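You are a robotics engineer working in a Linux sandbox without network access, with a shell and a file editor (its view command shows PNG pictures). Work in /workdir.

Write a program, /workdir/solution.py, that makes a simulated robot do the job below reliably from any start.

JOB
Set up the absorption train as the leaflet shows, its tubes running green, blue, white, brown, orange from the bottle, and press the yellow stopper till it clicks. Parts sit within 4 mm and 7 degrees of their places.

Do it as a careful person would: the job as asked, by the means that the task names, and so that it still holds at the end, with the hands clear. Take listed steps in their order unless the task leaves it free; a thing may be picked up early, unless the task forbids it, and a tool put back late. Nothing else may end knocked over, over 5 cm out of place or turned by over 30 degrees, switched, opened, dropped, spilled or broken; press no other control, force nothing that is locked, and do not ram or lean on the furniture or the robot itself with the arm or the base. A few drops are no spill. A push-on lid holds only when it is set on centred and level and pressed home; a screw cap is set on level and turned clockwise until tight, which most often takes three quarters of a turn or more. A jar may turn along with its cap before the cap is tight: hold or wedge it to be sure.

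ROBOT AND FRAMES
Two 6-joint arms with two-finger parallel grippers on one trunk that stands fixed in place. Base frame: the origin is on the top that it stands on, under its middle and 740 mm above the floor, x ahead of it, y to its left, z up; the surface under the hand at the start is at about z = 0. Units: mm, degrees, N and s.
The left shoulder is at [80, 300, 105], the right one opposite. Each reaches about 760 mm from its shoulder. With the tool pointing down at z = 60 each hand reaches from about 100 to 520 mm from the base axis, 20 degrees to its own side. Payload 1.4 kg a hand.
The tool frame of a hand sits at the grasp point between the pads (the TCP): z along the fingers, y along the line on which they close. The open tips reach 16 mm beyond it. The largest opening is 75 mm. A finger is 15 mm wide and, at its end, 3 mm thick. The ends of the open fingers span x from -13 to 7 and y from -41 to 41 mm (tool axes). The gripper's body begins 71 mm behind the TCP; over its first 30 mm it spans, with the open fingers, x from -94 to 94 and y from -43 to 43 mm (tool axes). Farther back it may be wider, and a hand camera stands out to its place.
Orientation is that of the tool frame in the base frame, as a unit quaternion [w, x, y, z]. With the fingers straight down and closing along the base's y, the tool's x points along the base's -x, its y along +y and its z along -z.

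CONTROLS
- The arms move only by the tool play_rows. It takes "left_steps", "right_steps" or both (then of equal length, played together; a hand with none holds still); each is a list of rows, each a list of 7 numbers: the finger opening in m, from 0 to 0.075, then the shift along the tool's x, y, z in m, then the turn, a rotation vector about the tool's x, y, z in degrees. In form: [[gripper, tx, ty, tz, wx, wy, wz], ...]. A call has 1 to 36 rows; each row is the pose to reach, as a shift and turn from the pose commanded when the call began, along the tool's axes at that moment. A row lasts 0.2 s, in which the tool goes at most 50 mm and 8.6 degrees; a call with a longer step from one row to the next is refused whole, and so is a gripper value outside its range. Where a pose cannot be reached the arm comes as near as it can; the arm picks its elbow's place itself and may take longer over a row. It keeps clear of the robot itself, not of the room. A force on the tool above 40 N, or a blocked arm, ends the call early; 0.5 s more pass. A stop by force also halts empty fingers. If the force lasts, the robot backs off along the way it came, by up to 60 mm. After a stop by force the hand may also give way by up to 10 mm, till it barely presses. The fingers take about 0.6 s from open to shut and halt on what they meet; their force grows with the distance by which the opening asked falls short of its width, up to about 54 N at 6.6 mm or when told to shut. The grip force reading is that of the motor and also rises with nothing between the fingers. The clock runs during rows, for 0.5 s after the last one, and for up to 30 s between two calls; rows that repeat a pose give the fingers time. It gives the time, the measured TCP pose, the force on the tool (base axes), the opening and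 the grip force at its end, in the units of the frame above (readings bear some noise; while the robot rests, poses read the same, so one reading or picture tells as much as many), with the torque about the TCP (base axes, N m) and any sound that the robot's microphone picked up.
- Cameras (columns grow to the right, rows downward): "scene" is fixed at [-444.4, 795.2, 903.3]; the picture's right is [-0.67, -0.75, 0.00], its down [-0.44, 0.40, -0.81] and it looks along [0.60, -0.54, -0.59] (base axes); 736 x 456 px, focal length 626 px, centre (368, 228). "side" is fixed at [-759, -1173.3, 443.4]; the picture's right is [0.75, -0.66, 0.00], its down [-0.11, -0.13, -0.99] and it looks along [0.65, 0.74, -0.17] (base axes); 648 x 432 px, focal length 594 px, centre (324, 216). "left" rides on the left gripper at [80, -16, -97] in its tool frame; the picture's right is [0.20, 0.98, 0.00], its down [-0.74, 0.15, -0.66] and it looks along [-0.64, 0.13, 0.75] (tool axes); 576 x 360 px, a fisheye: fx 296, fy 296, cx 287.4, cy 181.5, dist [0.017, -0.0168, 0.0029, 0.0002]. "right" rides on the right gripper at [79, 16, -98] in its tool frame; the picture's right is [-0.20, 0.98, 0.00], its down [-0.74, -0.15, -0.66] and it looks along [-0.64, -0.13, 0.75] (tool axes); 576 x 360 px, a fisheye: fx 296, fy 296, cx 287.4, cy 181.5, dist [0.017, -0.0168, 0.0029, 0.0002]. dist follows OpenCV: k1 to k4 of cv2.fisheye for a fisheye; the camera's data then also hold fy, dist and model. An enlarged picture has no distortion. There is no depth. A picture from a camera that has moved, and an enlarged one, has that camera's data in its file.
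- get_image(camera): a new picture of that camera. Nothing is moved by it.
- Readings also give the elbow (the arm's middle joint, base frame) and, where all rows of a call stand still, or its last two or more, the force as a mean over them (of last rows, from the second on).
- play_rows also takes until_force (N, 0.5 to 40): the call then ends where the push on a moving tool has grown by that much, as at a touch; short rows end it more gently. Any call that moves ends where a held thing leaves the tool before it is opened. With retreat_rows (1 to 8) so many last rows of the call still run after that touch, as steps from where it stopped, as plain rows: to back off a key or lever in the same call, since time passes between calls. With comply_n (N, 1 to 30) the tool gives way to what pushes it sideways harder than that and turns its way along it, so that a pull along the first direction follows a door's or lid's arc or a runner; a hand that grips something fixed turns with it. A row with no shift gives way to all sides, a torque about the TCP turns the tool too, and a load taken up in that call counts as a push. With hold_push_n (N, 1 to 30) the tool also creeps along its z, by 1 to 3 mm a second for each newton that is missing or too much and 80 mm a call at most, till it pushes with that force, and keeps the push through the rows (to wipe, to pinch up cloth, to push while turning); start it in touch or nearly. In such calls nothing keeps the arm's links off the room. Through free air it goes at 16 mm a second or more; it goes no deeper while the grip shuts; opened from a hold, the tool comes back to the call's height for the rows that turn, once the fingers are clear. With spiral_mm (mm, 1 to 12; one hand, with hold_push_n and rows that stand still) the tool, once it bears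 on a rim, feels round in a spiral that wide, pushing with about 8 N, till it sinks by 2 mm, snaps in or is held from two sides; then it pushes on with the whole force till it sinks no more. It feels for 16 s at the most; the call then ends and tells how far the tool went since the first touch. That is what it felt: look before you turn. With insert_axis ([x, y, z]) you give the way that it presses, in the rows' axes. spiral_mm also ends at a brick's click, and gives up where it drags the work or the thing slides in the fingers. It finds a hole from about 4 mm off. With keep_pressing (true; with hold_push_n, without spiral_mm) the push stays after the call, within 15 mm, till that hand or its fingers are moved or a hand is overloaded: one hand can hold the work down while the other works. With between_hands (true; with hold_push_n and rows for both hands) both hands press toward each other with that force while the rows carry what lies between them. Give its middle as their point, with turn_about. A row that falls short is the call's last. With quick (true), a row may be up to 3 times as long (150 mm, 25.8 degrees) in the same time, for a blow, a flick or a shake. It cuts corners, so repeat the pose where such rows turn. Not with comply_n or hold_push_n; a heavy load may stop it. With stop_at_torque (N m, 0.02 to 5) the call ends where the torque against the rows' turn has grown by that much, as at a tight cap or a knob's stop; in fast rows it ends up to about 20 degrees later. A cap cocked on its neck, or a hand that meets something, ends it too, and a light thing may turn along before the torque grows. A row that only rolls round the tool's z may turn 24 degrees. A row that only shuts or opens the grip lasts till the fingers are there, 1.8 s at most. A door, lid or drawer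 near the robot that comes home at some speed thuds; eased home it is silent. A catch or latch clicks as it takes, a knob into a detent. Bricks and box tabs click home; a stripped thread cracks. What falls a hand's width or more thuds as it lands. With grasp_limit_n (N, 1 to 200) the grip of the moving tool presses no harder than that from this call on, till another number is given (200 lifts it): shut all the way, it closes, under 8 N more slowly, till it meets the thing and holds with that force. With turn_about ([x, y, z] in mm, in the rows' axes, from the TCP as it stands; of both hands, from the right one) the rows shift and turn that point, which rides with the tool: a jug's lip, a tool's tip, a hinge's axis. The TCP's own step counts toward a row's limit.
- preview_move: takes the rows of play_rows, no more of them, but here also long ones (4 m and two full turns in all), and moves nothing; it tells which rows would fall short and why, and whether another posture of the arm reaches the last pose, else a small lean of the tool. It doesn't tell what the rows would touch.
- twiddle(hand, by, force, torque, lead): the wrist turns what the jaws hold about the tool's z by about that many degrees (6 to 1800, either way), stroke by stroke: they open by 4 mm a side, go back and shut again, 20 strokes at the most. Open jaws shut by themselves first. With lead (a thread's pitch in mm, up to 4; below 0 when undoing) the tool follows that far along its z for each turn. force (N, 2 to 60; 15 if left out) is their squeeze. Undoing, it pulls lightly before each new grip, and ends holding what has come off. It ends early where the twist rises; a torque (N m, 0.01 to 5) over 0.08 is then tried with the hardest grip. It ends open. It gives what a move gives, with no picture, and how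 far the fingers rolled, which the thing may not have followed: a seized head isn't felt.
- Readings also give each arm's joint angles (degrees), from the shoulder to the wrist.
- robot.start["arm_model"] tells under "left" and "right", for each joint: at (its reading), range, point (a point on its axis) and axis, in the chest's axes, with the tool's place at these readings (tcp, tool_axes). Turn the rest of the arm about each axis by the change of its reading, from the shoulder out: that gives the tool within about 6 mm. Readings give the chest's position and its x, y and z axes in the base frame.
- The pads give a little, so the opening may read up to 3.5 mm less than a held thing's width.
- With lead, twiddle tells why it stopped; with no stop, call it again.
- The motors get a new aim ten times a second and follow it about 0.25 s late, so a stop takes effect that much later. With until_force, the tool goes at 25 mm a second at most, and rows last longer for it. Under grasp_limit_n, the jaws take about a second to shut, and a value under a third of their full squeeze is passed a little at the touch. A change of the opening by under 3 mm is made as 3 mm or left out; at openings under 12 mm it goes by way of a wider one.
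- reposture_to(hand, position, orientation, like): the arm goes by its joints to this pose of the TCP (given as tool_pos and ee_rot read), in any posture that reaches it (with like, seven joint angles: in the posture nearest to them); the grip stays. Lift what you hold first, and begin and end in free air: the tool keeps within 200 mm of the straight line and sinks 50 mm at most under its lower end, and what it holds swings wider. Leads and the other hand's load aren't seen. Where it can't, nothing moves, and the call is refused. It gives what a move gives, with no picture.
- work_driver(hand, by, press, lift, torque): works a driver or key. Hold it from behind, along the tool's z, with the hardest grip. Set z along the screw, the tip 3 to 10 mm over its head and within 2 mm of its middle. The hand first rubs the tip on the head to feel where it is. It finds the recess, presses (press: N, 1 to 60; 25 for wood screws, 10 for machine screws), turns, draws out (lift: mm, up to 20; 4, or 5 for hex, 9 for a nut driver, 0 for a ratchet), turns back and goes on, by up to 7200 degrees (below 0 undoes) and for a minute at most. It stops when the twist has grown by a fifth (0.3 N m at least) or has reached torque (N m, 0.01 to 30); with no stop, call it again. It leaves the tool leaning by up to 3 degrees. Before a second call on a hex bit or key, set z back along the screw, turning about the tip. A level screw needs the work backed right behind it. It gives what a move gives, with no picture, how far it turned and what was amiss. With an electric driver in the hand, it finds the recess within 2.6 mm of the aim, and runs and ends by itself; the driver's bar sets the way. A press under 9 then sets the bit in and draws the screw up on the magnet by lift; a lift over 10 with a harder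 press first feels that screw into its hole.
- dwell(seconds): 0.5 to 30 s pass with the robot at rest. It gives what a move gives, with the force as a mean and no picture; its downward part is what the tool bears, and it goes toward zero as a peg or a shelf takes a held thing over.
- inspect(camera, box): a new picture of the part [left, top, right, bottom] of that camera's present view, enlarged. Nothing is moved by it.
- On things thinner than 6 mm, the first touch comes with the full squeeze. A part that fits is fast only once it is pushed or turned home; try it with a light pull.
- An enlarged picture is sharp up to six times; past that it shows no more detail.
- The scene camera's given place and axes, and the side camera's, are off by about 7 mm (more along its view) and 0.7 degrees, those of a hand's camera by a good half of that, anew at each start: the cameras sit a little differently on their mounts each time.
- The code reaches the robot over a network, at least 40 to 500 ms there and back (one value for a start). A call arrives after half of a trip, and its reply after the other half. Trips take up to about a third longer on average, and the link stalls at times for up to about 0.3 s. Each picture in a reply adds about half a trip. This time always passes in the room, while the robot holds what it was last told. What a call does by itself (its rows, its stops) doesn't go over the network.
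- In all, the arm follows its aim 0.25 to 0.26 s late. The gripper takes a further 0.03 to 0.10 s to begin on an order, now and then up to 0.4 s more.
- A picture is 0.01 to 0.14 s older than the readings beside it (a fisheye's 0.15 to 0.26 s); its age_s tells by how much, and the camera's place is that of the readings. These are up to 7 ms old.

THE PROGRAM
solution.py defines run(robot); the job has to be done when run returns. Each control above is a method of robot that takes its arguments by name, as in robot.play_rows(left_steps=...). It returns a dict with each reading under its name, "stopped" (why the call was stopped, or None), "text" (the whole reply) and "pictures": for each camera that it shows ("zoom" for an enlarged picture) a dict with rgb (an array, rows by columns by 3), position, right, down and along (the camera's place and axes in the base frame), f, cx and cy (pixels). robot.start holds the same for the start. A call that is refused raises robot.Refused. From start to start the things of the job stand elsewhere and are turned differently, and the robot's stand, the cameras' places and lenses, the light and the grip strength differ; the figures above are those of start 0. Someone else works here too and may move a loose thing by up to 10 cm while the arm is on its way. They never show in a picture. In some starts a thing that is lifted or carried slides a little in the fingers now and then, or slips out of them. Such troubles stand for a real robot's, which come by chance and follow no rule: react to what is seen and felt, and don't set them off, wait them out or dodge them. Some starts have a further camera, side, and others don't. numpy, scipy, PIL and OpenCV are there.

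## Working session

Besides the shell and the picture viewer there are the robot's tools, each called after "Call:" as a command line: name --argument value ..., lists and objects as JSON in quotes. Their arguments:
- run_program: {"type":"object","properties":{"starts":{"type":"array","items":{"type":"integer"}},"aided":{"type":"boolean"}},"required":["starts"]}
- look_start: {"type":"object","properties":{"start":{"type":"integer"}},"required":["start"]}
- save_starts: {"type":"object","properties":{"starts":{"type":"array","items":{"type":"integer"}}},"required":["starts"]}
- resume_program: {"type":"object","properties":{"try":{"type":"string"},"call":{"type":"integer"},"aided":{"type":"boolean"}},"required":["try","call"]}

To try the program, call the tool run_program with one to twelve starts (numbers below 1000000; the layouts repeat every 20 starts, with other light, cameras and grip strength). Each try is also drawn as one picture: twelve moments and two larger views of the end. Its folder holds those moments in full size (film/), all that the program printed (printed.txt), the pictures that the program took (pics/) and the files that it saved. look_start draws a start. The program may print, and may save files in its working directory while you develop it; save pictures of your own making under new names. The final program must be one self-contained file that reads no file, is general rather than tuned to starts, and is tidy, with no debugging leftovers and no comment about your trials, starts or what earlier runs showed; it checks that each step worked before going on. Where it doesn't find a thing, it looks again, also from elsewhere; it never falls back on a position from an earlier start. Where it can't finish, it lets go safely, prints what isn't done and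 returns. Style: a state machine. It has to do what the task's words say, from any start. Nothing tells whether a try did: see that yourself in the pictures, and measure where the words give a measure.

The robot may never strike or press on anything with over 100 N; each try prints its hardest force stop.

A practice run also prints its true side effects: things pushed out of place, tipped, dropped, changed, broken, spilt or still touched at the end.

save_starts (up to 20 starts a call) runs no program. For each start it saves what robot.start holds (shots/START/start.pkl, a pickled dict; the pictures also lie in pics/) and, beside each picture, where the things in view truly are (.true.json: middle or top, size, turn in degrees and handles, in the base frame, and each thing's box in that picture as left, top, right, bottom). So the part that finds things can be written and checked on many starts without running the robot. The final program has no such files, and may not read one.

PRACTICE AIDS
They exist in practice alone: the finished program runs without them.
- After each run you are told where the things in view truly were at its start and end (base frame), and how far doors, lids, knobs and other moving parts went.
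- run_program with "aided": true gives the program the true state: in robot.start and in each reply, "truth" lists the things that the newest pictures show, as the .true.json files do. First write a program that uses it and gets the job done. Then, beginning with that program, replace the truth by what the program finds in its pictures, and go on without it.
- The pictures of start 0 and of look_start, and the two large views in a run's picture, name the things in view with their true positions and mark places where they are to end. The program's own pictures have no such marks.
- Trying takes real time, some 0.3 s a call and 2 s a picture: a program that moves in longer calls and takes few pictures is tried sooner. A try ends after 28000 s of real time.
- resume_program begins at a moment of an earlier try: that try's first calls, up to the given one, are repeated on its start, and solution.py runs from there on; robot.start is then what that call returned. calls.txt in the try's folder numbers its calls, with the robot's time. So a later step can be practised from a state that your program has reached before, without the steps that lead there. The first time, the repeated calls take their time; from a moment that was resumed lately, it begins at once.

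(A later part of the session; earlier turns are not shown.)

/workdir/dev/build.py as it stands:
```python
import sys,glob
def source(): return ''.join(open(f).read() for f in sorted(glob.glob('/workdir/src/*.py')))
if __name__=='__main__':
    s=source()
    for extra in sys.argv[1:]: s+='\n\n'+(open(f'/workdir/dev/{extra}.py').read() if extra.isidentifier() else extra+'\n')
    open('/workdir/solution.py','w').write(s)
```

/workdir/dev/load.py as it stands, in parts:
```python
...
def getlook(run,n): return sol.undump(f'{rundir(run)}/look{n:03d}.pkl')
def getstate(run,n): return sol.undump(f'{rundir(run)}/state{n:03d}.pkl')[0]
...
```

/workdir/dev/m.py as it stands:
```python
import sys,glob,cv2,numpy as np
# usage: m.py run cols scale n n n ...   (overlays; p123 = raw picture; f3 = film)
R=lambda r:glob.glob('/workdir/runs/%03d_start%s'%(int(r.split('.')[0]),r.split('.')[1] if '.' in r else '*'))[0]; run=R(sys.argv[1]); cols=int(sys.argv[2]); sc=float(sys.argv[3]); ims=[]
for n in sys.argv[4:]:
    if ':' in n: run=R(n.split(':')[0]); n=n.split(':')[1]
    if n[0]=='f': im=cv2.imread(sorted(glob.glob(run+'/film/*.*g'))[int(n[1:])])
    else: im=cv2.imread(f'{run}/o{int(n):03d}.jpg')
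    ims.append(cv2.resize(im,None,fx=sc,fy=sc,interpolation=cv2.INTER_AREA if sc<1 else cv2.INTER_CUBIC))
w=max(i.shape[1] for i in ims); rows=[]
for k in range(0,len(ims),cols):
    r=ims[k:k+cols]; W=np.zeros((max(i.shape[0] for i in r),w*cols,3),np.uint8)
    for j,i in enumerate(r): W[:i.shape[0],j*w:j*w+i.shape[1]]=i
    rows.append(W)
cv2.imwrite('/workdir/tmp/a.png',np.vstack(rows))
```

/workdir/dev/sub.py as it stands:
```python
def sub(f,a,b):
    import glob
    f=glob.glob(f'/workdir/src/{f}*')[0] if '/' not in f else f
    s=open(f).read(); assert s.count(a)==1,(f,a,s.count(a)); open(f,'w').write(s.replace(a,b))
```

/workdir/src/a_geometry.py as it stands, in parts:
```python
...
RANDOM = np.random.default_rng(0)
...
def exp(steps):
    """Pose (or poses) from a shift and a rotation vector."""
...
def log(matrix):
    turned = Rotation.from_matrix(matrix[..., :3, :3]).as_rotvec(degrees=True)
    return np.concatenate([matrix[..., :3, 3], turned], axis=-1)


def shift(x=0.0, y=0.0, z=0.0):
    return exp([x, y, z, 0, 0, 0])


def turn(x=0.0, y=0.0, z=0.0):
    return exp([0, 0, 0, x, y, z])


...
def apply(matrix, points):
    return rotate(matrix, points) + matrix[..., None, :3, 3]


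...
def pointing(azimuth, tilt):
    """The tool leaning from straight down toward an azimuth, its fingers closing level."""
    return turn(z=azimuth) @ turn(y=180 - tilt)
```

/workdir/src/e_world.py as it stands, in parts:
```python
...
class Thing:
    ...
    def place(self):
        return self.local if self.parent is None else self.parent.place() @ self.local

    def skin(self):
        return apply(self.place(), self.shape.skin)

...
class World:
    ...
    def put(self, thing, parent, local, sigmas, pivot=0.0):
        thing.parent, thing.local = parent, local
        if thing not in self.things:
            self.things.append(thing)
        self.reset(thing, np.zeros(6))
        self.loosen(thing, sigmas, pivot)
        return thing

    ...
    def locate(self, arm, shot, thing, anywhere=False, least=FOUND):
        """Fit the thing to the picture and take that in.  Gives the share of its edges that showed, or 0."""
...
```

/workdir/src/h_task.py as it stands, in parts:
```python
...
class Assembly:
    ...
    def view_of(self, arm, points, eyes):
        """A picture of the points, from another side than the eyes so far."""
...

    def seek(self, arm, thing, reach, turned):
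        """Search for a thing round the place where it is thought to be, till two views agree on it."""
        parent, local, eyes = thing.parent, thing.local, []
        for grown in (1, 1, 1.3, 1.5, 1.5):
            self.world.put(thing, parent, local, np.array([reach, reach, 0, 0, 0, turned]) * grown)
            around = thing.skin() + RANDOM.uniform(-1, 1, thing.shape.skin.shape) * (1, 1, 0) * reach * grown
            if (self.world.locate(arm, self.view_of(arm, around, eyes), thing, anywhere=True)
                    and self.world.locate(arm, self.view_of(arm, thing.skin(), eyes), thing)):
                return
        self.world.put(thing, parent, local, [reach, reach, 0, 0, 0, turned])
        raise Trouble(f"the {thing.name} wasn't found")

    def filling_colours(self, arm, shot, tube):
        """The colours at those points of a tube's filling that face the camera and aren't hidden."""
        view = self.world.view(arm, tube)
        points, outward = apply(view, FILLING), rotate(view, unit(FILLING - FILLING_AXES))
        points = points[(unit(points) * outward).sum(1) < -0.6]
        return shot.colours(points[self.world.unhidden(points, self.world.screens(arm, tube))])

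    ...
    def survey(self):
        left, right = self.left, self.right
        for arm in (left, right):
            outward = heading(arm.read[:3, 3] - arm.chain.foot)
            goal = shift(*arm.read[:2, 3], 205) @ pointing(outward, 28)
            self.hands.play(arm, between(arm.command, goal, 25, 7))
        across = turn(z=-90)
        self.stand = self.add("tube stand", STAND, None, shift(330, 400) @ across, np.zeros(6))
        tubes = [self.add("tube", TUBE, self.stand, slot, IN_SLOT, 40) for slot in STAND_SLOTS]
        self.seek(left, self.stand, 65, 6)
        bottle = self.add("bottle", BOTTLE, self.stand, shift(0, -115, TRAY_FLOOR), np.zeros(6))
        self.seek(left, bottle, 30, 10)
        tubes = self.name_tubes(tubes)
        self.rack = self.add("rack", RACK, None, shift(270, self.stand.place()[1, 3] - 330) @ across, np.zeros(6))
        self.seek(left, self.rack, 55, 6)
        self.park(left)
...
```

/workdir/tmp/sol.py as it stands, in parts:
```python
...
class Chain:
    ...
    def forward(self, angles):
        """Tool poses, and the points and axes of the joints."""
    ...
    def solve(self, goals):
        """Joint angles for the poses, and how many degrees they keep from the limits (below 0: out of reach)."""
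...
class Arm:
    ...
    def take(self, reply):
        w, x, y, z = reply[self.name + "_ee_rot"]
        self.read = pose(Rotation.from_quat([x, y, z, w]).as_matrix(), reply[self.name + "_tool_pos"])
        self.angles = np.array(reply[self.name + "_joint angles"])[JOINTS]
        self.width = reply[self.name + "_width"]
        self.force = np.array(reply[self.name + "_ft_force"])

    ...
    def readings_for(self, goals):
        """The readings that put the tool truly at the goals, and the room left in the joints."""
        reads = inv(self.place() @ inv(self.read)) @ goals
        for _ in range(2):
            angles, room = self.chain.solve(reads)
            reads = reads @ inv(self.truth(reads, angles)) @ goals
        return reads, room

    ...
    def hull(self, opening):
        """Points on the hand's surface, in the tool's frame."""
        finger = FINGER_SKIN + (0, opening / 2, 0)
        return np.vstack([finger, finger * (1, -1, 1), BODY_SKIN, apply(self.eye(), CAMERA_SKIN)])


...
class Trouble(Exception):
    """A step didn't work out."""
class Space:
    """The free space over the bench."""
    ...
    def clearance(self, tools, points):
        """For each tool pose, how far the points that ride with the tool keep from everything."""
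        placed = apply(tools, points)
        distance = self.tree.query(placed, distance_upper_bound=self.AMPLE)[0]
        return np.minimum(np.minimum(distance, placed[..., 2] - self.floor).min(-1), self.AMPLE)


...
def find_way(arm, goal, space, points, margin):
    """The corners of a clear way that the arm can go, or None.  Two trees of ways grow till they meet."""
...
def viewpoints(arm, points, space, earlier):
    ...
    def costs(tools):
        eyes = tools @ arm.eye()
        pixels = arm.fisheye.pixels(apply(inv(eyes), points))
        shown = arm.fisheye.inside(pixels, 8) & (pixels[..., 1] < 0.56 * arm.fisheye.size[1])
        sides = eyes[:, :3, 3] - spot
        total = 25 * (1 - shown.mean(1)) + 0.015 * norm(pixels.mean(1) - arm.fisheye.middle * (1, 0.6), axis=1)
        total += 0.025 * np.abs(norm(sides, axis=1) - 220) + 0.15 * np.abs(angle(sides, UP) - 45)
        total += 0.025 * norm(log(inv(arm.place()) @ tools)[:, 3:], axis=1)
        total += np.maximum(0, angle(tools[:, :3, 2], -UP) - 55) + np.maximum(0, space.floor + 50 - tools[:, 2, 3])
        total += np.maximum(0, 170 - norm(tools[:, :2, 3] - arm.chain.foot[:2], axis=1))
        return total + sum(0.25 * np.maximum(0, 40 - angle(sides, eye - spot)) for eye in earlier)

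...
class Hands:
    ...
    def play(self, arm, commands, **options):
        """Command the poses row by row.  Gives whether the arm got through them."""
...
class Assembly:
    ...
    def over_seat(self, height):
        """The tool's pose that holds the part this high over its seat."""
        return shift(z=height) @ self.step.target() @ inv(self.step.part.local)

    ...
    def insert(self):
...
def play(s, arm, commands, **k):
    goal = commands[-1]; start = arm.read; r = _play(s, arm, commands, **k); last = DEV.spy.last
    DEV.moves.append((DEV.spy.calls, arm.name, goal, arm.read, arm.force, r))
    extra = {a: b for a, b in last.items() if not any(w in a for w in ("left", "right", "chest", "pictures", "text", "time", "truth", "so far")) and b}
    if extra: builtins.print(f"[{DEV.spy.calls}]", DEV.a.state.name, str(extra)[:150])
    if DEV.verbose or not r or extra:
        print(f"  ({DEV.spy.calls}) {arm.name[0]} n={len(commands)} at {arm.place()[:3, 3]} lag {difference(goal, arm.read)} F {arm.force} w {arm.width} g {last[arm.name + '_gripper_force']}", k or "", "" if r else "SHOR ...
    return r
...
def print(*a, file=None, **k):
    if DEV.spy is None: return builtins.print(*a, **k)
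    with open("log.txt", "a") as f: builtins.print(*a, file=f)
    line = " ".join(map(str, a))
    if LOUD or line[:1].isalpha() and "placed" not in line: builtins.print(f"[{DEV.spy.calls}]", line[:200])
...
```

```bash
cd /workdir; grep -vE "fingers" runs/030_start8/log.txt | sed -n '7,200p' | grep -E "\(|order|stand" | cut -c1-190 | head -40; tail -22 runs/030_start5/log.txt | cut -c1-150; grep -A22 "== approach bridge" runs/030_start10/log.txt | cut -c1-150
```

```text
    [8] l tube stand 0.46 d=[ 78.6 -30.1   1.8  -1.5  -0.3  -0.7]
  (9) l n=15 at [335.6 178.9 191. ] lag [-0.1  1.3  0.3 -0.   0.3  0. ] F [-0.9  1.1 -1.8] w 75.0 g 0.1   
    [11] l tube stand 0.00 d=[ 0.  0.  0.  0. -0.  0.]
  (12) l n=10 at [445.3 367.8 217.6] lag [-0.7 -0.4  1.1  0.3 -0.  -0.3] F [-1.1  0.5 -1. ] w 75.0 g 0.0   
    [14] l tube stand 0.45 d=[ 72.7 -24.9  -6.   -2.4  -0.9   0.6]
  (15) l n=13 at [258.6 499.1 194.7] lag [ 0.8  0.7  1.5  0.9 -0.   0.3] F [-0.3 -0.7  0.7] w 75.0 g 0.1   
    [17] l tube stand 0.43 d=[-3.6  3.5  0.   0.8  0.3  0.4]
  (18) l n=18 at [276.1 264.  185. ] lag [ 0.  -0.5 -0.2 -0.4  0.1 -0.1] F [-0.2  1.4 -0.4] w 75.0 g 0.1   
  (21) l n=12 at [180.9 177.9 208.7] lag [ 0.1  0.6  0.6 -0.3  0.6 -0.2] F [0.7 0.4 1.2] w 75.0 g 0.1   
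  (24) l n=9 at [256.9 283.8 189. ] lag [ 0.8  0.3 -0.6  0.3  0.2  0.2] F [-0.5  0.  -0.8] w 75.0 g 0.2   
    [26] l tube stand 0.48 d=[ 1.7  0.5 -0.9 -0.1 -0.4  0. ]
  [(0, []), (52, array([56. , 66.5, 94.5])), (79, array([72., 63., 55.])), (30, array([104.5,  71.5,  50. ])), (17, array([152., 156., 151.]))]
  (27) l n=11 at [258.8 372.  187.2] lag [ 0.9 -0.5 -0.1  0.1  0.2  0.2] F [ 0.   0.2 -1.1] w 75.0 g 0.0   
    [29] l tube stand 0.00 d=[-0.  0.  0.  0.  0.  0.]
  [(0, []), (114, array([ 63.5,  84. , 130.5])), (158, array([77. , 66. , 57.5])), (113, array([116.,  77.,  53.])), (105, array([63., 93., 71.]))]
  (30) l n=9 at [298.7 533.5 189.9] lag [ 0.5 -2.   0.4 -0.5 -0.   0. ] F [1.  0.9 1.5] w 75.0 g 0.0   
    [32] l tube stand 0.00 d=[ 0. -0.  0. -0.  0. -0.]
  [(0, []), (165, array([ 70.,  89., 132.])), (222, array([83., 71., 61.])), (170, array([117.,  80.,  54.])), (105, array([63., 93., 71.]))]
  (33) l n=18 at [371.5 400.7 201.5] lag [-0.1  0.3 -0.  -0.2 -0.  -0.1] F [-1.2  0.4 -0.6] w 75.0 g 0.0   
    [35] l tube stand 0.00 d=[ 0.  0. -0. -0. -0. -0.]
  [(0, []), (174, array([ 69. ,  87.5, 131. ])), (222, array([83., 71., 61.])), (170, array([117.,  80.,  54.])), (105, array([63., 93., 71.]))]
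  (36) l n=11 at [378.5 510.4 185.2] lag [-0.3  0.1  0.3  0.2  0.4 -0.3] F [-1.1 -1.   0.2] w 75.0 g 0.1   
    [38] l tube stand 0.00 d=[ 0.  0.  0. -0. -0.  0.]
  [(0, []), (195, array([ 71.,  91., 133.])), (222, array([83., 71., 61.])), (170, array([117.,  80.,  54.])), (105, array([63., 93., 71.]))]
  (39) l n=9 at [316.8 590.7 191.9] lag [ 0.5 -0.1  1.3  0.5 -0.  -0. ] F [-0.1 -0.6 -0.6] w 75.0 g 0.1   
    [41] l tube stand 0.48 d=[ 0.6 -0.4 -0.7 -0.  -0.  -0.1]
  [(0, []), (212, array([ 69.5,  89. , 131. ])), (266, array([79., 69., 59.])), (170, array([117.,  80.,  54.])), (105, array([63., 93., 71.]))]
  (42) l n=9 at [279.6 431.2 205.5] lag [ 1.2  1.7  0.5 -0.1  0.2  0. ] F [0.  1.1 0.4] w 75.0 g 0.0   
    [44] l tube stand 0.46 d=[ 0.2 -0.4 -0.6  0.1 -0.1 -0.1]
  [(0, []), (212, array([ 69.5,  89. , 131. ])), (266, array([79., 69., 59.])), (170, array([117.,  80.,  54.])), (105, array([63., 93., 71.]))]
  (45) l n=13 at [360.9 382.  188.7] lag [ 0.2  0.  -0.1 -0.2 -0.1  0. ] F [-3.   0.6 -3.2] w 75.0 g 0.0   
    [47] l tube stand 0.00 d=[ 0.  0.  0. -0. -0.  0.]
  [(0, []), (262, array([ 64. ,  81.5, 121. ])), (305, array([76., 66., 58.])), (170, array([117.,  80.,  54.])), (105, array([63., 93., 71.]))]
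    [23] l fingers 0.94 d=[ 0. -0. -0. -0. -0. -0.]
    [23] l rack 0.81 d=[-7.4 -8.6  2.9 -0.3 -1.1 -0.3]
  (24) l n=19 at [275.6 101.  199.8] lag [ 0.2 -0.2 -0.5  0.2  0.2  0.5] F [-0.7 -1.   1.7] w 75.0 g 0.0   
    [26] l fingers 0.71 d=[-0. -0.  0. -0.  0. -0.]
    [26] l rack 0.93 d=[ 1.3 -0.3  1.2 -0.4 -0.5  0.1]
  (27) l n=30 at [282.5 454.5 250.5] lag [ 1.4 -0.3  0.1  0.2 -0.  -0.5] F [-0.7 -0.1 -0.6] w 75.0 g 0.1   
  (28) r n=11 at [ 210.6 -171.7  204.5] lag [ 2.6  0.9  2.2  0.1 -0.3  0.1] F [ 1.3 -1.3  0.7] w 75.0 g 0.0   
    [30] r fingers 0.83 d=[ 2.6  4.5 -2.3 -0.2 -0.   0.1]
    [30] r tray 0.89 d=[ 3.2  9.9  0.4 -0.2 -0.1  0.4]
  (31) r n=14 at [ 196.4 -424.   191.4] lag [-0.8  1.1 -0.8  0.1  0.4  0. ] F [ 0.8 -0.3  0.3] w 75.0 g 0.1   
    [33] r fingers 0.80 d=[-0.   0.  -0.1 -0.  -0.   0.1]
    [33] r tray 0.94 d=[ 2.8 -1.7 -0.2 -0.1 -0.4  0.1]
  (34) r n=15 at [140.6 -63.8 196.5] lag [-0.6 -2.1 -0.9 -0.3 -0.1  0. ] F [-0.6 -2.  -0.9] w 75.0 g 0.0   
    [36] r fingers 0.82 d=[ 0.   0.  -0.1 -0.  -0.   0. ]
    [36] r rack 0.81 d=[  0.6 -10.3   2.4  -0.2   0.9  -2.2]
  (37) r n=21 at [ 244.2 -135.6  186.4] lag [ 0.7 -0.   0.3 -0.2  0.1 -0.4] F [-0.7  0.6  0.4] w 75.0 g 0.0   
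    [39] r fingers 0.90 d=[ 0.  0. -0.  0. -0.  0.]
    [39] r rack 0.95 d=[-2.3 -0.6  1.9 -0.4  0.6 -0.2]
survey: no clear way for the right arm
== give_up  call 39 t=71.3
Not done: 
real 27.30037749
== approach bridge call 238 t=357.2
  (239) l n=20 at [262.7 456.3 240.5] lag [-17.6   1.6   1.   -1.7  -0.3   2.1] F [-0.4 -0.3 -0.7] w 36.7 g 0.2   
  (240) r n=11 at [ 271.2 -310.7   81.7] lag [ 0.5  0.1  2.6  0.1 -0.6 -0. ] F [ 0.3 -0.4  0.3] w 29.3 g 0.0   
    [242] r tray 0.77 d=[ 2.  -4.8 -4.  -0.3 -1.8  1.1]
    [242] r bridge 0.85 d=[-1.6 -0.1  1.5 -0.5  1.2 -0.7]
   grasp az -91 tilt 34 point [ 0.  0. 44.]
== grasp bridge call 242 t=366.4
  (243) r n=3 at [ 269.  -309.9   79.6] lag [ 0.9  0.5  1.3  0.1 -0.3 -0.1] F [ 1.5 -0.4  0.4] w 29.3 g 0.2   
  (244) r n=5 at [ 265.2 -310.5   50.5] lag [-2.2 -0.1  2.2 -0.1  0.1 -0. ] F [-0.6 -0.6  0.9] w 29.3 g 0.0   
    [246] r bridge 0.85 d=[-0.4  1.1  0.1 -0.1 -0.  -0.1]
    [246] r fingers 0.83 d=[0.  0.1 0.  0.1 0.  0.1]
  (247) r n=3 at [ 264.5 -311.    47.9] lag [-4.9 -0.6 -0.1 -0.3  1.   0. ] F [-1.   0.1 -0.5] w 29.3 g 0.0   
  (248) r n=3 at [ 267.3 -310.5   48.9] lag [-4.3 -0.5 -0.5 -0.3  0.8  0.1] F [0.7 1.1 0.6] w 29.3 g 0.1   
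  (249) r n=3 at [ 267.6 -310.1   49. ] lag [-4.  -0.1 -0.4 -0.3  0.9  0.2] F [ 0.6 -1.3  0.3] w 11.3 g 53.6 {'grasp_limit_n': 50}  
== lift bridge call 249 t=375.0
  (250) r n=5 at [ 269.3 -309.5   76.4] lag [-2.4 -0.  -2.4 -0.1  0.4  0.1] F [-0.3  0.3 -0.6] w 11.3 g 53.0   
    [252] r bridge 0.79 d=[ 1.1 -0.9  0.  -0.1 -0.4 -0.1]
== carry bridge call 252 t=377.7
carry: no clear way for the right arm
== retry bridge call 252 t=377.7
== carry bridge call 252 t=377.7
carry: no clear way for the right arm
== retry bridge call 252 t=377.7
```

```bash
cd /workdir; grep -E "^  \(.*\) l n=[0-9][0-9]" runs/030_start10/log.txt | cut -c1-120 | tail -14; for r in runs/02[27]_* runs/030*; do echo -n "$r: "; awk '/== approach/{exit} /stand|bottle|rack|tray/{printf "%s:%s ", substr($3,1,1)($3=="tube"?"S":""), ($3=="tube"?$5:$4)}' $r/log.txt | cut -c1-170; echo; done; python3 dev/m.py 30.8 2 1 5 8 14 17
```

```text
  (24) l n=18 at [280.4 453.  249. ] lag [-0.6 -1.6 -1.6 -0.1  0.5 -0. ] F [ 0.8  0.4 -0.5] w 74.9 g 0.1   
  (50) l n=13 at [251.1 187.9 179.2] lag [-0.3  1.2 -3.6  0.4  0.4 -0.2] F [-1.1  0.8 -2.6] w 39.6 g 52.9   
  (61) l n=16 at [288.9 181.8 155.1] lag [ 2.   3.1 -0.5  1.5 -0.5  0.1] F [ 1.  -0.4  0. ] w 39.6 g 52.9   
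  (73) l n=15 at [378.7 337.7 152.9] lag [-0.8 -0.7  0.   0.1  0.   0.2] F [-1.5 -0.4 -0.7] w 36.5 g 0.1   
  (84) l n=23 at [252.9 170.  220.8] lag [ 1.3 -3.   7.3 -1.5 -1.5 -0.1] F [ 0.  -1.   3.9] w 19.2 g 52.9   
  (104) l n=19 at [370.2 475.4 151.6] lag [-1.   0.2 -0.9 -0.  -0.1  0.2] F [-1.2 -1.1 -0.7] w 37.2 g 0.1   
  (115) l n=28 at [240.8  97.3 212.5] lag [-0.5  1.5 -1.   0.2  0.4  0.1] F [-0.3  0.8  0.6] w 19.2 g 53.1   
  (131) l n=16 at [382.9 293.  152. ] lag [-0.4 -0.   0.   0.2 -0.6  0.2] F [-1.  -0.6  0.1] w 37.2 g 0.0   
  (141) l n=23 at [267.6  75.1 212.7] lag [ 0.7 -2.9 -1.1 -0.3  0.2  0. ] F [ 0.4 -0.7  0.4] w 19.4 g 53.1   
  (176) l n=19 at [360.3 429.7 148.8] lag [-14.7   2.5   3.8  -1.4  -0.6   2. ] F [-2.5 -2.5 -2.9] w 37.2 g 0.1   
  (189) l n=28 at [264.4  -3.3 221.2] lag [ 0.1  4.2 12.4 -1.1 -0.5  1.7] F [ 0.6 -0.8 -0.9] w 19.2 g 53.4   
  (209) l n=20 at [365.3 386.7 147.2] lag [-12.4   3.9   4.6  -1.1  -1.    2. ] F [-1.7 -1.5 -0.6] w 37.2 g 0.2   
  (221) l n=27 at [277.7 -33.  222.2] lag [ 1.2  2.5 13.  -1.3 -0.5  2.2] F [ 0.7 -2.8  1.6] w 19.7 g 53.0   
  (239) l n=20 at [262.7 456.3 240.5] lag [-17.6   1.6   1.   -1.7  -0.3   2.1] F [-0.4 -0.3 -0.7] w 36.7 g 0.2   
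runs/022_start1: tS:0.67 tS:0.77 b:0.68 b:0.61 tS:0.71 r:0.78 r:0.84 t:0.86 t:0.87 r:0.82 r:0.80 

runs/022_start2: tS:0.62 tS:0.84 b:0.77 b:0.75 tS:0.84 tS:0.81 r:0.78 r:0.84 t:0.83 t:0.90 r:0.79 r:0.80 

runs/022_start6: tS:0.59 tS:0.64 b:0.66 b:0.74 tS:0.70 r:0.82 r:0.78 t:0.79 t:0.93 r:0.84 r:0.83 

runs/022_start7: tS:0.60 tS:0.84 b:0.76 b:0.65 tS:0.73 tS:0.80 r:0.77 r:0.78 t:0.88 t:0.83 r:0.84 r:0.84 

runs/022_start8: tS:0.55 tS:0.71 b:0.76 b:0.75 tS:0.59 tS:0.68 r:0.74 r:0.75 t:0.82 t:0.89 r:0.75 r:0.91 

runs/027_start1: tS:0.64 tS:0.78 b:0.73 b:0.67 tS:0.74 r:0.77 r:0.85 t:0.84 t:0.90 r:0.81 r:0.89 

runs/027_start7: tS:0.60 tS:0.82 b:0.77 b:0.68 tS:0.84 tS:0.80 tS:0.74 tS:0.79 r:0.82 r:0.85 t:0.86 t:0.77 r:0.86 r:0.77 

runs/027_start8: tS:0.56 tS:0.53 b:0.71 b:0.71 tS:0.64 r:0.76 r:0.83 

runs/027_start9: tS:0.64 tS:0.79 b:0.75 b:0.80 tS:0.80 r:0.68 r:0.71 t:0.89 t:0.81 r:0.77 r:0.75 

runs/030_start10: tS:0.63 tS:0.78 b:0.68 b:0.78 tS:0.80 r:0.79 r:0.86 t:0.84 t:0.79 r:0.76 r:0.81 

runs/030_start11: tS:0.56 tS:0.75 b:0.73 b:0.57 tS:0.75 tS:0.76 r:0.70 r:0.73 t:0.88 t:0.93 r:0.75 r:0.76 

runs/030_start5: tS:0.63 tS:0.82 b:0.70 b:0.75 tS:0.78 tS:0.77 r:0.81 r:0.93 t:0.89 t:0.94 r:0.81 r:0.95 

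runs/030_start8: tS:0.00 tS:0.46 tS:0.00 tS:0.45 tS:0.43 b:0.68 b:0.73 tS:0.48 tS:0.00 tS:0.00 tS:0.00 tS:0.00 tS:0.48 tS:0.46 tS:0.00 

runs/030_start9: tS:0.63 tS:0.72 b:0.76 b:0.65 tS:0.83 tS:0.83 r:0.72 r:0.74 t:0.87 t:0.92 r:0.63 r:0.83 
```

View /workdir/tmp/a.png

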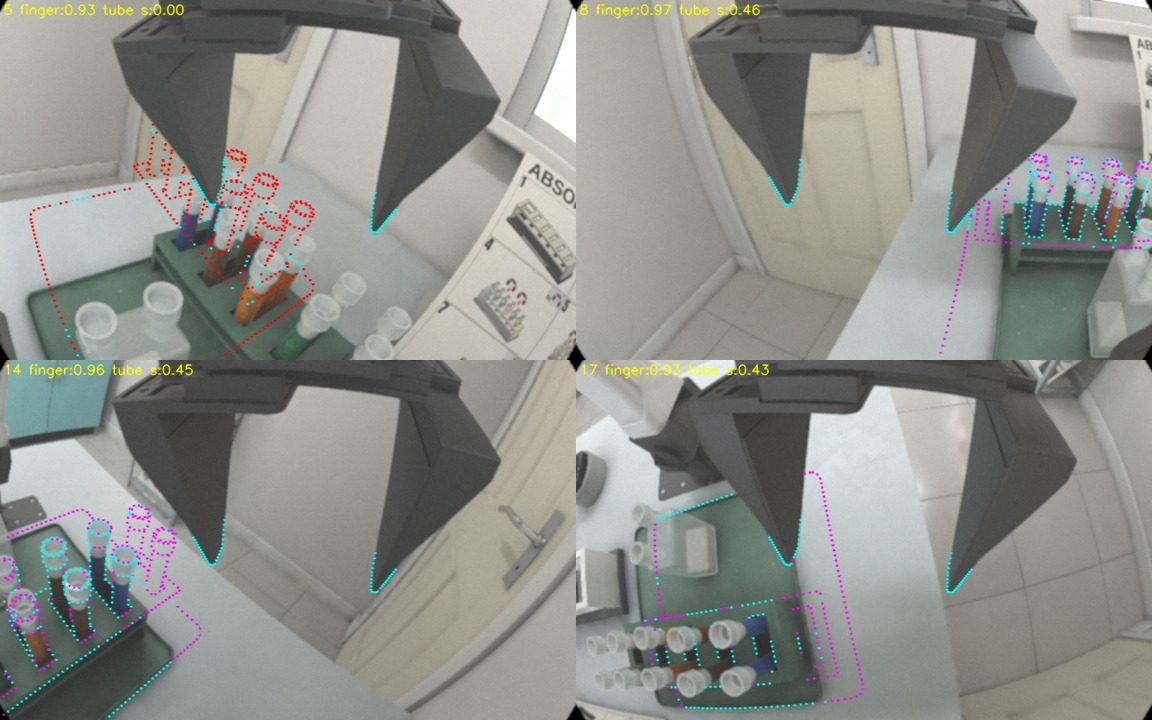

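```bash
cd /workdir; awk '/== insert white/{f=1} /== grasp brown/{f=0} f' runs/030_start10/log.txt | cut -c1-170;  awk '/== insert white/{f=1} /== release white/{f=0} f' runs/027_start1/log.txt | cut -c1-170 | head -22
```

```text
== insert white tube call 143 t=222.6
  (144) l n=5 at [289.7  42.9 209.1] lag [-0.5  0.9 -2.2  0.2  0.5 -0.2] F [ 1.3 -1.8  1.6] w 19.2 g 53.0   
    [146] l rack 0.80 d=[ 0.6 -1.2  0.2 -0.1 -0.  -0.2]
    [146] l white tube 0.73 d=[-0.3 -1.5 -0.9 -0.5  0.1 -1.3]
  (147) l n=3 at [291.6  40.7 200.4] lag [ 0.3  1.1 -3.4  0.7  0.7 -0.2] F [ 2.5 -3.   2.6] w 19.2 g 52.9   
  (148) l n=3 at [290.9  40.6 200.9] lag [-0.2  1.7 -3.9  0.6  0.7 -0. ] F [ 0.3 -0.6  1.4] w 19.2 g 53.3   
  (149) l n=3 at [290.8  40.5 200.8] lag [-0.5  2.2 -4.7  0.6  0.7  0.1] F [ 0.4  0.3 -1.5] w 19.2 g 52.6   
  (150) l n=3 at [290.1  39.3 202.1] lag [-1.3  1.6 -4.   0.5  0.7 -0. ] F [-0.3  0.4 -1.5] w 19.2 g 53.1   
  (151) l n=3 at [291.   38.4 203.7] lag [-1.1  0.5 -2.3  0.3  0.5 -0.1] F [-0.2  0.3 -1.6] w 19.2 g 53.7   
  (152) l n=7 at [289.   41.4 189.9] lag [-2.9  2.9 10.1 -0.7 -0.3  0.3] F [-0.5 -1.1  6.4] w 19.2 g 54.1   
  in 55.3
  (153) l n=7 at [291.3  39.4 144.5] lag [-0.5  1.  14.8 -1.6 -0.8  1.9] F [-1.1  0.5  5.7] w 19.2 g 52.7   
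    [156] l rack 0.89 d=[-0.1  0.2  0.1  0.  -0.  -0. ]
    [156] l white tube 0.71 d=[-2.2 -1.5 -0.4 -0.8  1.1 -0.2]
  home 7.5
insert: the white tube doesn't go home
== retry white tube call 156 t=238.9
  (157) l n=9 at [290.1  40.8 227.2] lag [-2.2  2.7 10.3 -1.2 -0.3  1.5] F [ 0.5  0.5 -1.5] w 19.2 g 53.1   
== carry white tube call 157 t=241.8
  (158) l n=5 at [264.9  72.9 218.3] lag [-2.  -1.5 10.1 -1.5 -0.5  2.1] F [ 1.  -1.3  1.2] w 19.2 g 53.1   
    [160] l rack 0.83 d=[-0.3  0.5  0.1  0.1 -0.   0.1]
    [160] l white tube 0.75 d=[-2.7 -2.2 -0.2 -1.   1.4 -1. ]
== insert white tube call 160 t=244.5
  (161) l n=6 at [289.9  44.6 212.1] lag [-3.1  4.9  9.6 -1.  -0.1  1.8] F [-0.2 -0.2 -0.3] w 19.2 g 53.2   
    [163] l rack 0.85 d=[ 0.7 -0.7  0.3 -0.  -0.  -0.1]
    [163] l white tube 0.76 d=[-0.1 -0.1 -0.  -0.   0.1 -0.1]
  (164) l n=3 at [291.1  40.5 203.4] lag [-2.   3.8 10.7 -0.9 -0.3  1.8] F [ 1.1 -0.1  1.5] w 19.2 g 53.1   
  (165) l n=3 at [290.7  40.4 203.2] lag [-2.2  4.  11.4 -0.8 -0.3  1.7] F [0.3 0.  0.5] w 19.2 g 53.1   
  (166) l n=3 at [291.3  39.9 202.2] lag [-1.4  3.9 11.2 -1.  -0.2  1.8] F [ 2.4 -3.8  2.1] w 19.2 g 52.7   
  (167) l n=7 at [290.3  39.8 178.7] lag [-1.9  3.8 12.9 -1.1 -0.2  2.2] F [ 0.6 -1.6  2.5] w 19.2 g 53.1   
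  in 43.8
  (168) l n=7 at [290.7  39.6 135.3] lag [-2.   4.2 19.4 -1.2 -0.2  2.6] F [ 0.1 -0.3  6.3] w 19.2 g 53.2   
    [170] l rack 0.88 d=[ 1.  -0.2 -0.3  0.  -0.1 -0.2]
    [170] l white tube 0.78 d=[ 0.6  0.2  0.   0.  -0.3  0. ]
  home 0.6
== release white tube call 170 t=257.0
  (171) l n=1 at [290.8  40.2 136. ] lag [-1.7  3.9 13.5 -0.9 -0.2  1.9] F [-0.4  1.1 -0.7] w 19.2 g 53.2   
  (172) l n=3 at [290.8  40.1 135.9] lag [-1.7  3.8 13.4 -0.9 -0.2  2. ] F [-0.2  0.  -0.4] w 37.2 g 0.0   
  (173) l n=5 at [289.9  41.8 175.1] lag [-0.6  1.9  9.4 -1.4 -0.7  1.6] F [-0.9  0.4 -1.3] w 37.2 g 0.1   
== check white tube call 173 t=261.3
    [175] l rack 0.90 d=[-0.4  0.2  0.4 -0.1 -0.   0.2]
    [175] l white tube 0.86 d=[-0.3 -0.2  0.5 -0.1  0.3 -0.4]
  white tube placed [-0.2  0.3  0.5  0.3  0.1 -0.4]
== next white tube call 175 t=262.4
== approach brown tube call 175 t=262.4
  (176) l n=19 at [360.3 429.7 148.8] lag [-14.7   2.5   3.8  -1.4  -0.6   2. ] F [-2.5 -2.5 -2.9] w 37.2 g 0.1   
    [178] l tube stand 0.89 d=[-0.5 -0.7  0.8 -0.2  0.1  0.1]
    [178] l brown tube 0.91 d=[-0.2  0.4 -0.3 -0.  -0.   0. ]
   grasp az -12 tilt 29 point [  0. -19. 113.]
== insert white tube call 118 t=177.7
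  (119) l n=4 at [289.7  54.3 208.3] lag [-2.3  2.8 -2.1  0.4  0.7 -0.4] F [-1.7  0.9 -2.2] w 19.4 g 51.1   
    [120] l rack 0.81 d=[ 1.5 -1.3  0.1 -0.1 -0.2 -0.2]
    [120] l white tube 0.73 d=[-1.  -0.4 -0.2 -0.2  0.6 -0.6]
  (121) l n=1 at [292.1  51.7 200.1] lag [-0.8  2.9 -2.7  0.6  0.7  0.1] F [-3.2  0.9 -2.8] w 19.4 g 51.0   
  (122) l n=1 at [291.   50.6 200.2] lag [-1.2  2.7 -3.3  0.7  0.7  0.2] F [-0.5 -0.3 -1.1] w 19.4 g 51.2   
  (123) l n=1 at [292.3  50.4 200.6] lag [ 0.   2.6 -3.5  0.6  0.6  0.2] F [-1.5  1.6 -2.5] w 19.4 g 51.4   
  (124) l n=1 at [291.2  49.8 200.9] lag [-0.3  2.  -3.7  0.6  0.6  0. ] F [-1.4  1.7 -3.2] w 19.4 g 51.1   
  (125) l n=7 at [290.2  51.8 186.8] lag [-1.   3.7  7.1 -0.2 -0.1  0.4] F [ 2.4 -1.9  5.8] w 19.4 g 50.9   
  in 52.8
  (126) l n=7 at [289.8  50.8 141.2] lag [-1.3  2.7 11.5 -0.3 -0.2  1.4] F [-0.5  0.6  9.7] w 19.4 g 50.9   
    [127] l rack 0.88 d=[ 1.2 -0.3 -0.8  0.  -0.1 -0.2]
    [127] l white tube 0.77 d=[-0.2 -0.1 -0.1 -0.1  0.2 -0.5]
  home 7.9
insert: the white tube doesn't go home
== retry white tube call 127 t=187.6
  (128) l n=7 at [288.8  51.2 214.2] lag [-1.6  2.4 -1.9  0.1  0.2  0.1] F [-1.5  2.5 -3.2] w 19.4 g 50.8   
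== carry white tube call 128 t=190.0
  (129) l n=3 at [270.6  87.6 214.7] lag [-0.3 -0.1 -1.   0.2  0.4  0.1] F [-0.6 -0.6 -0.3] w 19.4 g 51.2   
    [130] l rack 0.84 d=[ 0.1  0.6  0.4  0.1 -0.2  0.1]
    [130] l white tube 0.76 d=[-0.4 -0.9 -0.1 -0.4  0.3 -0.9]
== insert white tube call 130 t=191.3
```

```bash
cd /workdir; sed -n 151,156p runs/030_start10/calls.txt; cat > solution.py <<'E'
def run(robot):
    print(robot.start["text"][:900])
    for k in range(1):
        print(robot.preview_move(left_steps=[[0,0,0,0,0,0,0]])["text"])
E
```

```text
151 232.2 s play_rows
152 234.2 s play_rows
153 236.2 s play_rows
154 237.8 s dwell
155 238.9 s dwell
156 239.0 s get_image
```

Call:
resume_program --try "runs/030_start10" --call 153

```text
start 10: the program ran to its end; ended at 237 s after 1 calls; force stops 0; side effects: at white is still touched; picture: runs/031_start10/film.png
truly, at the start (base frame, mm): absorption rack middle [313.0, 59.0, 41.0], turned -86.0 degrees; two-necked bottle middle [284.0, 371.0, 64.0], turned -87.0 degrees; green absorption tube middle [408.0, 331.0, 63.0], turned -87.0 degrees; blue absorption tube middle [401.0, 468.0, 63.0], turned -87.0 degrees; white absorption tube middle [410.0, 285.0, 63.0], turned -87.0 degrees; brown absorption tube middle [403.0, 422.0, 63.0], turned -87.0 degrees; orange absorption tube middle [406.0, 376.0, 63.0], turned -87.0 degrees; glass bridge middle [270.0, -202.0, 30.0], turned -90.0 degrees; glass bridge middle [270.0, -318.0, 30.0], turned -90.0 degrees; glass bridge middle [330.0, -202.0, 30.0], turned -90.0 degrees; glass bridge middle [330.0, -318.0, 30.0], turned -90.0 degrees; glass bridge middle [390.0, -202.0, 30.0], turned -90.0 degrees; guard tube middle [450.0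, -310.0, 49.0], turned -90.0 degrees; dropping funnel middle [450.0, -210.0, 57.0], turned -90.0 degrees; funnel stopper middle [390.0, -318.0, 21.0], turned 90.0 degrees; bridge tray middle [355.0, -260.0, 9.0], turned -90.0 degrees
truly, at the end (base frame, mm): absorption rack middle [313.0, 59.0, 41.0], turned -86.0 degrees; two-necked bottle middle [303.0, 184.0, 77.0], turned -86.0 degrees; green absorption tube middle [307.0, 134.0, 76.0], turned -86.0 degrees; blue absorption tube middle [311.0, 84.0, 76.0], turned -86.0 degrees; white absorption tube middle [315.0, 34.0, 83.0], turned -86.0 degrees; brown absorption tube middle [403.0, 422.0, 63.0], turned -87.0 degrees; orange absorption tube middle [406.0, 376.0, 63.0], turned -87.0 degrees; glass bridge middle [270.0, -202.0, 30.0], turned -90.0 degrees; glass bridge middle [270.0, -318.0, 30.0], turned -90.0 degrees; glass bridge middle [330.0, -202.0, 30.0], turned -90.0 degrees; glass bridge middle [330.0, -318.0, 30.0], turned -90.0 degrees; glass bridge middle [390.0, -202.0, 30.0], turned -90.0 degrees; guard tube middle [450.0, -310.0, 49.0], turned -90.0 degrees; dropping funnel middle [450.0, -210.0, 57.0], turned -90.0 degrees; funnel stopper middle [390.0, -318.0, 21.0], turned 90.0 degrees; absorption train leaflet middle [605.0, 60.0, 133.0], turned -90.0 degrees
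time: 236.2
left_tool_pos: [294.4, 29.3, 148.4]
left_ee_rot: [0.216, 0.413, 0.877, -0.118]
left_ft_force: [-2.9, 1.1, 5.8]
left_torque: [-0.18, 0.07, 0.5]
left_width: 19.2
left_gripper_force: 53.1
left_joint angles: [48.0, 2.2, 0.0, 98.9, 50.4, 87.2, -1.7]
left_elbow: [80.0, 276.9, 369.2]
right_tool_pos: [279.8, -460.0, 252.7]
right_ee_rot: [0.329, 0.278, 0.895, -0.118]
right_ft_force: [0.0, 0.4, 0.5]
right_torque: [0.02, 0.03, 0.01]
right_width: 74.9
right_gripper_force: 0.0
right_joint angles: [-35.2, -21.7, 0.0, 98.9, 61.9, 91.1, -1.1]
right_elbow: [-3.9, -255.2, 350.1]
left joints allow a turn about the tool's z of: [120.0, -120.0]
chest position: [-0.0, 0.0, 104.9]
chest axes: [[1.0, 0.0, 0.0], [0.0, 1.0, 0.0], [0.0, 0.0, 1.0]]
every row is in reach
```

```bash
cd /workdir; cat > tmp/ed.py <<'E'
import sys; sys.path.insert(0,'/workdir/dev')
from sub import sub
sub('g_','''        for _ in range(4):
            before = arm.read
            arm.take(self.robot.dwell(seconds=0.5))
''','''        for _ in range(4):
            before = arm.read
            self.play(arm, [arm.command])
''')
sub('f_','''    """Poses above and around the straight way, some of them leaning outward, which lets the arm reach higher."""
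    places = start @ exp(RANDOM.uniform(-0.4, 1.4, (count, 1)).clip(0, 1) * log(inv(start) @ goal))
''','''    """Poses above and around the joints' way, some of them leaning outward, which lets the arm reach higher."""
    first, last = arm.chain.solve(np.array([start, goal]))[0]
    places = arm.chain.forward(first + RANDOM.uniform(-0.3, 1.3, (count, 1)).clip(0, 1) * (last - first))[0]
''')
E
python3 tmp/ed.py; cat tmp/p1.py; cat > tmp/p2.py <<'E'
import sys; sys.path.insert(0,'/workdir/dev')
from load import *
def pts(a,arm):
    points = [arm.hull(max(arm.width, arm.opening))]+[apply(t.local, t.shape.skin) for t in a.world.things if t.parent is arm]
    return np.vstack(points)[::2]
def test(a,arm,goal,name):
    print(name,'start',arm.angles,'goal',arm.chain.solve(arm.readings_for(goal[None])[0]),'clear',Space(a.world).clearance(np.array([arm.place(),goal]),pts(a,arm)))
    for k in range(3):
      for m in (22,16,11):
        t=time.time(); w=find_way(arm,goal,Space(a.world),pts(a,arm),m); print('  ',m,w and [p[:3,3].round() for p in w],round(time.time()-t,1))
        if w: break
a,arm,shot=getlook('30.5',39); a.world.unknown_below=0
test(a,arm,shift(*arm.chain.foot) @ turn(z=-35) @ shift(270, 0, 250) @ pointing(0, 40),'park')
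a=getstate('30.10',252); test(a,a.arm,a.over_seat(27),'carry')
E
python3 tmp/p2.py
```

```text
import sys; sys.path.insert(0,'dev')
from load import *
for r,n in (('21.4',83),('21.5',131),('21.3',122),('21.3',169)):
    a=getstate(r,n); step=a.step; arm=step.arm
    goal=a.over_seat(step.seat.depth+ENTRY); goal=shift(*-45*unit(goal[:2,2]))@goal
    pts=np.vstack([arm.hull(max(arm.width,arm.opening))]+[apply(step.part.local,step.part.shape.skin)])[::2]
    sp=Space(a.world)
    for m in (22,22,16):
        t0=time.time(); w=find_way(arm,goal,sp,pts,m); print(r,m,round(time.time()-t0,1),None if w is None else [(p[:3,3].round(),round(angle((p@step.part.local)[:3,2],UP))) for p in w])
park start [  53.6  -35.6  124.2   61.4   92.9 -108.1] goal (array([[-35.78, -22.24,  99.13,  63.09,  90.09,  -0.33]]), array([24.91])) clear [22. 22.]
   22 [array([ 306., -369.,  268.]), array([ 281., -455.,  250.])] 0.5
   22 [array([ 274., -190.,  201.]), array([ 281., -455.,  250.])] 0.5
   22 [array([ 307., -355.,  236.]), array([ 281., -455.,  250.])] 0.5
carry start [ 12.8  -8.6 125.1  71.9 124.5 103.6] goal (array([[ 52.05,  36.78,  41.  ,  73.24,  66.55, -39.84]]), array([14.76])) clear [16.41 14.98]
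   22 [array([354., -78., 216.]), array([323., 111., 195.])] 0.5
   22 [array([ 269., -309.,  100.]), array([360., -97., 179.]), array([363., -38., 214.]), array([323., 111., 195.])] 0.6
   22 [array([ 267., -308.,   91.]), array([ 374., -119.,  164.]), array([345.,   6., 233.]), array([323., 111., 195.])] 0.6
```

```bash
cd /workdir; cat > tmp/ed.py <<'E'
import sys; sys.path.insert(0,'/workdir/dev')
from sub import sub
s=open('/workdir/src/h_task.py').read()
i=s.index('    def seek(');j=s.index('    def filling_colours(')
s=s[:i]+'''    def seek(self, arm, thing, reach, turned):
        """Search for a thing round the place where it is thought to be, till a second view bears it out."""
        world, eyes, local = self.world, [], thing.local
        centre = local
        for attempt in range(7):
            sigmas = np.array([reach, reach, 0, 0, 0, turned]) * (1 + 0.08 * attempt)
            world.put(thing, thing.parent, centre, sigmas)
            around = thing.skin() + RANDOM.uniform(-1, 1, thing.shape.skin.shape) * sigmas[:3]
            found = world.locate(arm, self.view_of(arm, around, eyes[-3:]), thing, anywhere=True)
            centre = thing.local if found else local
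            if found and world.locate(arm, self.view_of(arm, thing.skin(), eyes), thing, least=0.64 - 0.025 * attempt):
                return
        world.put(thing, thing.parent, local, sigmas)
        raise Trouble(f"the {thing.name} wasn't found")

'''+s[j:]
s=s.replace("self.view_of(arm, around, eyes[-3:])","self.view_of(arm, around, eyes)")
s=s.replace("shift(330, 400) @ across","shift(350, 390) @ across")
open('/workdir/src/h_task.py','w').write(s)
sub('f_',"for eye in earlier)","for eye in earlier[-3:])")
E
python3 tmp/ed.py; python3 dev/build.py tail; python3 -c "import solution"
cat > dev/events.py <<'E'
import sys,re,glob,numpy as np
for r in sys.argv[1:]:
  for d in sorted(glob.glob(f'/workdir/runs/{int(r):03d}_*')):
    state=part=''; out=[]
    for l in open(d+'/log.txt'):
        m=re.match(r'== (\w+) (.*) call',l)
        if m: state,part=m.groups()
        m=re.match(r'\s+\[(\d+)\] [lr] (.*) ([\d.]+) d=\[(.*)\]',l)
        if m and m[2]==part and state in('lift','carry','insert'):
            v=np.array(m[4].split(),float)
            if np.abs(v).max()>4.5 or float(m[3])<0.55: out.append(f'{m[1]} {state} {part} {m[3]} {v}')
        if 'left the tool' in l: out.append(state+' '+part+' '+l[:90].strip())
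    print(d[-12:],*out,sep='\n    ')
E
python3 dev/events.py 27 30; grep -B3 -A14 "== lift blue" runs/027_start1/log.txt | head -32 | cut -c1-150
```

```text
s/027_start1
    lift blue tube (82) l n=6 at [370.1 477.5 160.2] lag [ -0.4   0.2 -21.8   0.3  -0.3  -0. ] F [0.2 0.1 0
    152 lift brown tube 0.84 [-1.7 -1.1  0.7  0.  -0.3  6.4]
    154 carry brown tube 0.72 [-3.2 -7.9 -0.9 -3.6  1.5  1. ]
s/027_start7
    98 carry blue tube 0.68 [ 0.6 -6.5 -1.7 -3.3 -0.2 -0.3]
    166 carry orange tube 0.76 [-2.3 -6.6 -0.8 -2.9  1.   0.6]
s/027_start8
s/027_start9
    38 carry bottle 0.54 [ 0.1 -0.1 -0.   0.  -0.  -0.1]
    52 insert bottle 0.47 [ 0.  -0.1  0.  -0.   0.  -0.2]
    101 insert blue tube 0.52 [ 0.4  0.2  0.1  0.1 -0.2 -0.1]
/030_start10
/030_start11
    56 carry bottle 0.50 [ 0.2  0.  -0.2 -0.1 -0.1 -0. ]
    59 insert bottle 0.54 [-0.2 -0.  -0.1 -0.   0.1  0.1]
    64 insert bottle 0.53 [-0.   0.   0.1  0.  -0.   0.2]
    97 insert green tube 0.51 [ 0.3  1.4 -0.6  0.7 -0.2 -0.2]
    112 lift blue tube 0.50 [ 0.9 -0.3 -0.3 -0.2  0.  -3.3]
    123 insert blue tube 0.54 [-1.1  1.1  0.3  0.5  0.3  0.6]
    170 lift brown tube 0.53 [ 1.5 -0.4 -0.5 -0.3 -1.   0.8]
s/030_start5
s/030_start8
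s/030_start9
    57 carry bottle 0.53 [ 0.  -0.1 -0.1 -0.   0.  -0.2]
    73 carry bottle 0.50 [-1.  -0.3  0.2 -0.1  0.6  0.1]
    76 insert bottle 0.53 [ 0.7 -0.   0.   0.  -0.4  0. ]
    90 insert bottle 0.50 [-0.  -0.2 -0.  -0.1 -0.   0. ]
    [80] l blue tube 0.91 d=[-0.4  0.3  0.1  0.1  0.1 -0. ]
    [80] l fingers 0.92 d=[ 0. -0. -0. -0.  0. -0.]
  (81) l n=3 at [370.8 477.3 120.2] lag [ 0.1 -0.1  1.  -0.  -0.3 -0.1] F [-1.  -1.1  0.1] w 19.8 g 51.1 {'grasp_limit_n': 50}  
== lift blue tube call 81 t=122.8
  (82) l n=6 at [370.1 477.5 160.2] lag [ -0.4   0.2 -21.8   0.3  -0.3  -0. ] F [0.2 0.1 0.8] w 0.0 g 36.3  SHORT [] {'stopped': 'stopped in row 5 (le
lift: the blue tube isn't in the hand
== retry blue tube call 82 t=124.6
  (83) l n=3 at [370.1 477.3 160.1] lag [ 0.  -0.2 -0.1  0.  -0.  -0.1] F [0.3 0.1 0.6] w 37.0 g 0.2   
  (84) l n=3 at [370.3 477.  190.3] lag [ 0.1 -0.3  0.   0.1 -0.2  0. ] F [-3.2 -2.  -2.2] w 37.0 g 0.0   
== search blue tube call 84 t=127.3
  (85) l n=6 at [246.5 422.6 147.3] lag [ 1.8  1.  -0.  -0.3 -0.3  0.1] F [-0.3  0.5  0.3] w 37.0 g 0.0   
    [86] l fingers 0.00 d=[ 0.  0.  0.  0. -0.  0.]
    [86] l tube stand 0.85 d=[ 0.   0.3  0.1  0.   0.2 -0.4]
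== approach blue tube call 86 t=129.3
  (87) l n=6 at [368.7 475.8 152.1] lag [-1.5 -1.   1.2  0.3  0.3 -0.4] F [-1.4 -0.5 -0.7] w 37.0 g 0.0   
    [88] l tube stand 0.82 d=[ 0.6 -0.8  1.2 -0.4 -0.1  0.2]
    [88] l blue tube 0.92 d=[ 0.7 -3.2 -0.  -3.7 -1.   1.9]
   grasp az -8 tilt 21 point [  0. -19. 113.]
--
    [91] l fingers 0.92 d=[ 0. -0.  0. -0. -0. -0.]
  (92) l n=1 at [376.3 478.7 121.5] lag [-0.6  1.4  1.8 -0.2 -0.1 -0.2] F [ 0.4  0.  -0.3] w 37.0 g 0.1   
  (93) l n=3 at [376.8 478.3 121.4] lag [-0.1  1.   1.6 -0.1 -0.1 -0.1] F [0.1 0.6 0.2] w 19.8 g 51.6 {'grasp_limit_n': 50}  
== lift blue tube call 93 t=137.7
  (94) l n=6 at [376.4 478.4 182.8] lag [-1.3  1.8 -0.7 -0.1  0.1 -0. ] F [2.1 1.6 1.1] w 19.8 g 51.1   
    [95] l blue tube 0.84 d=[ 0.2 -0.5 -0.  -0.1 -0.4 -0.7]
== carry blue tube call 95 t=139.6
  (96) l n=22 at [249.  106.4 210.7] lag [-1.   1.5 -2.1  0.5  0.7 -0.1] F [-0.8  0.1 -0.6] w 19.8 g 51.1   
    [97] l rack 0.91 d=[-0.7  0.9  0.7  0.1 -0.2  0.2]
    [97] l blue tube 0.73 d=[ 0.5  0.1  0.   0.1 -0.2 -0.1]
== insert blue tube call 97 t=147.2
  (98) l n=4 at [292.2 100.3 209.6] lag [-2.1  2.2 -1.6  0.5  0.5  0.1] F [-1.3  1.4 -1.4] w 19.8 g 51.2   
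    [99] l rack 0.88 d=[ 0.   0.4 -0.1 -0.  -0.1  0.1]
```

```bash
cd /workdir; python3 dev/m.py 30.9 2 1 57 90 30.11:59 97
```

```text
(no output)
```

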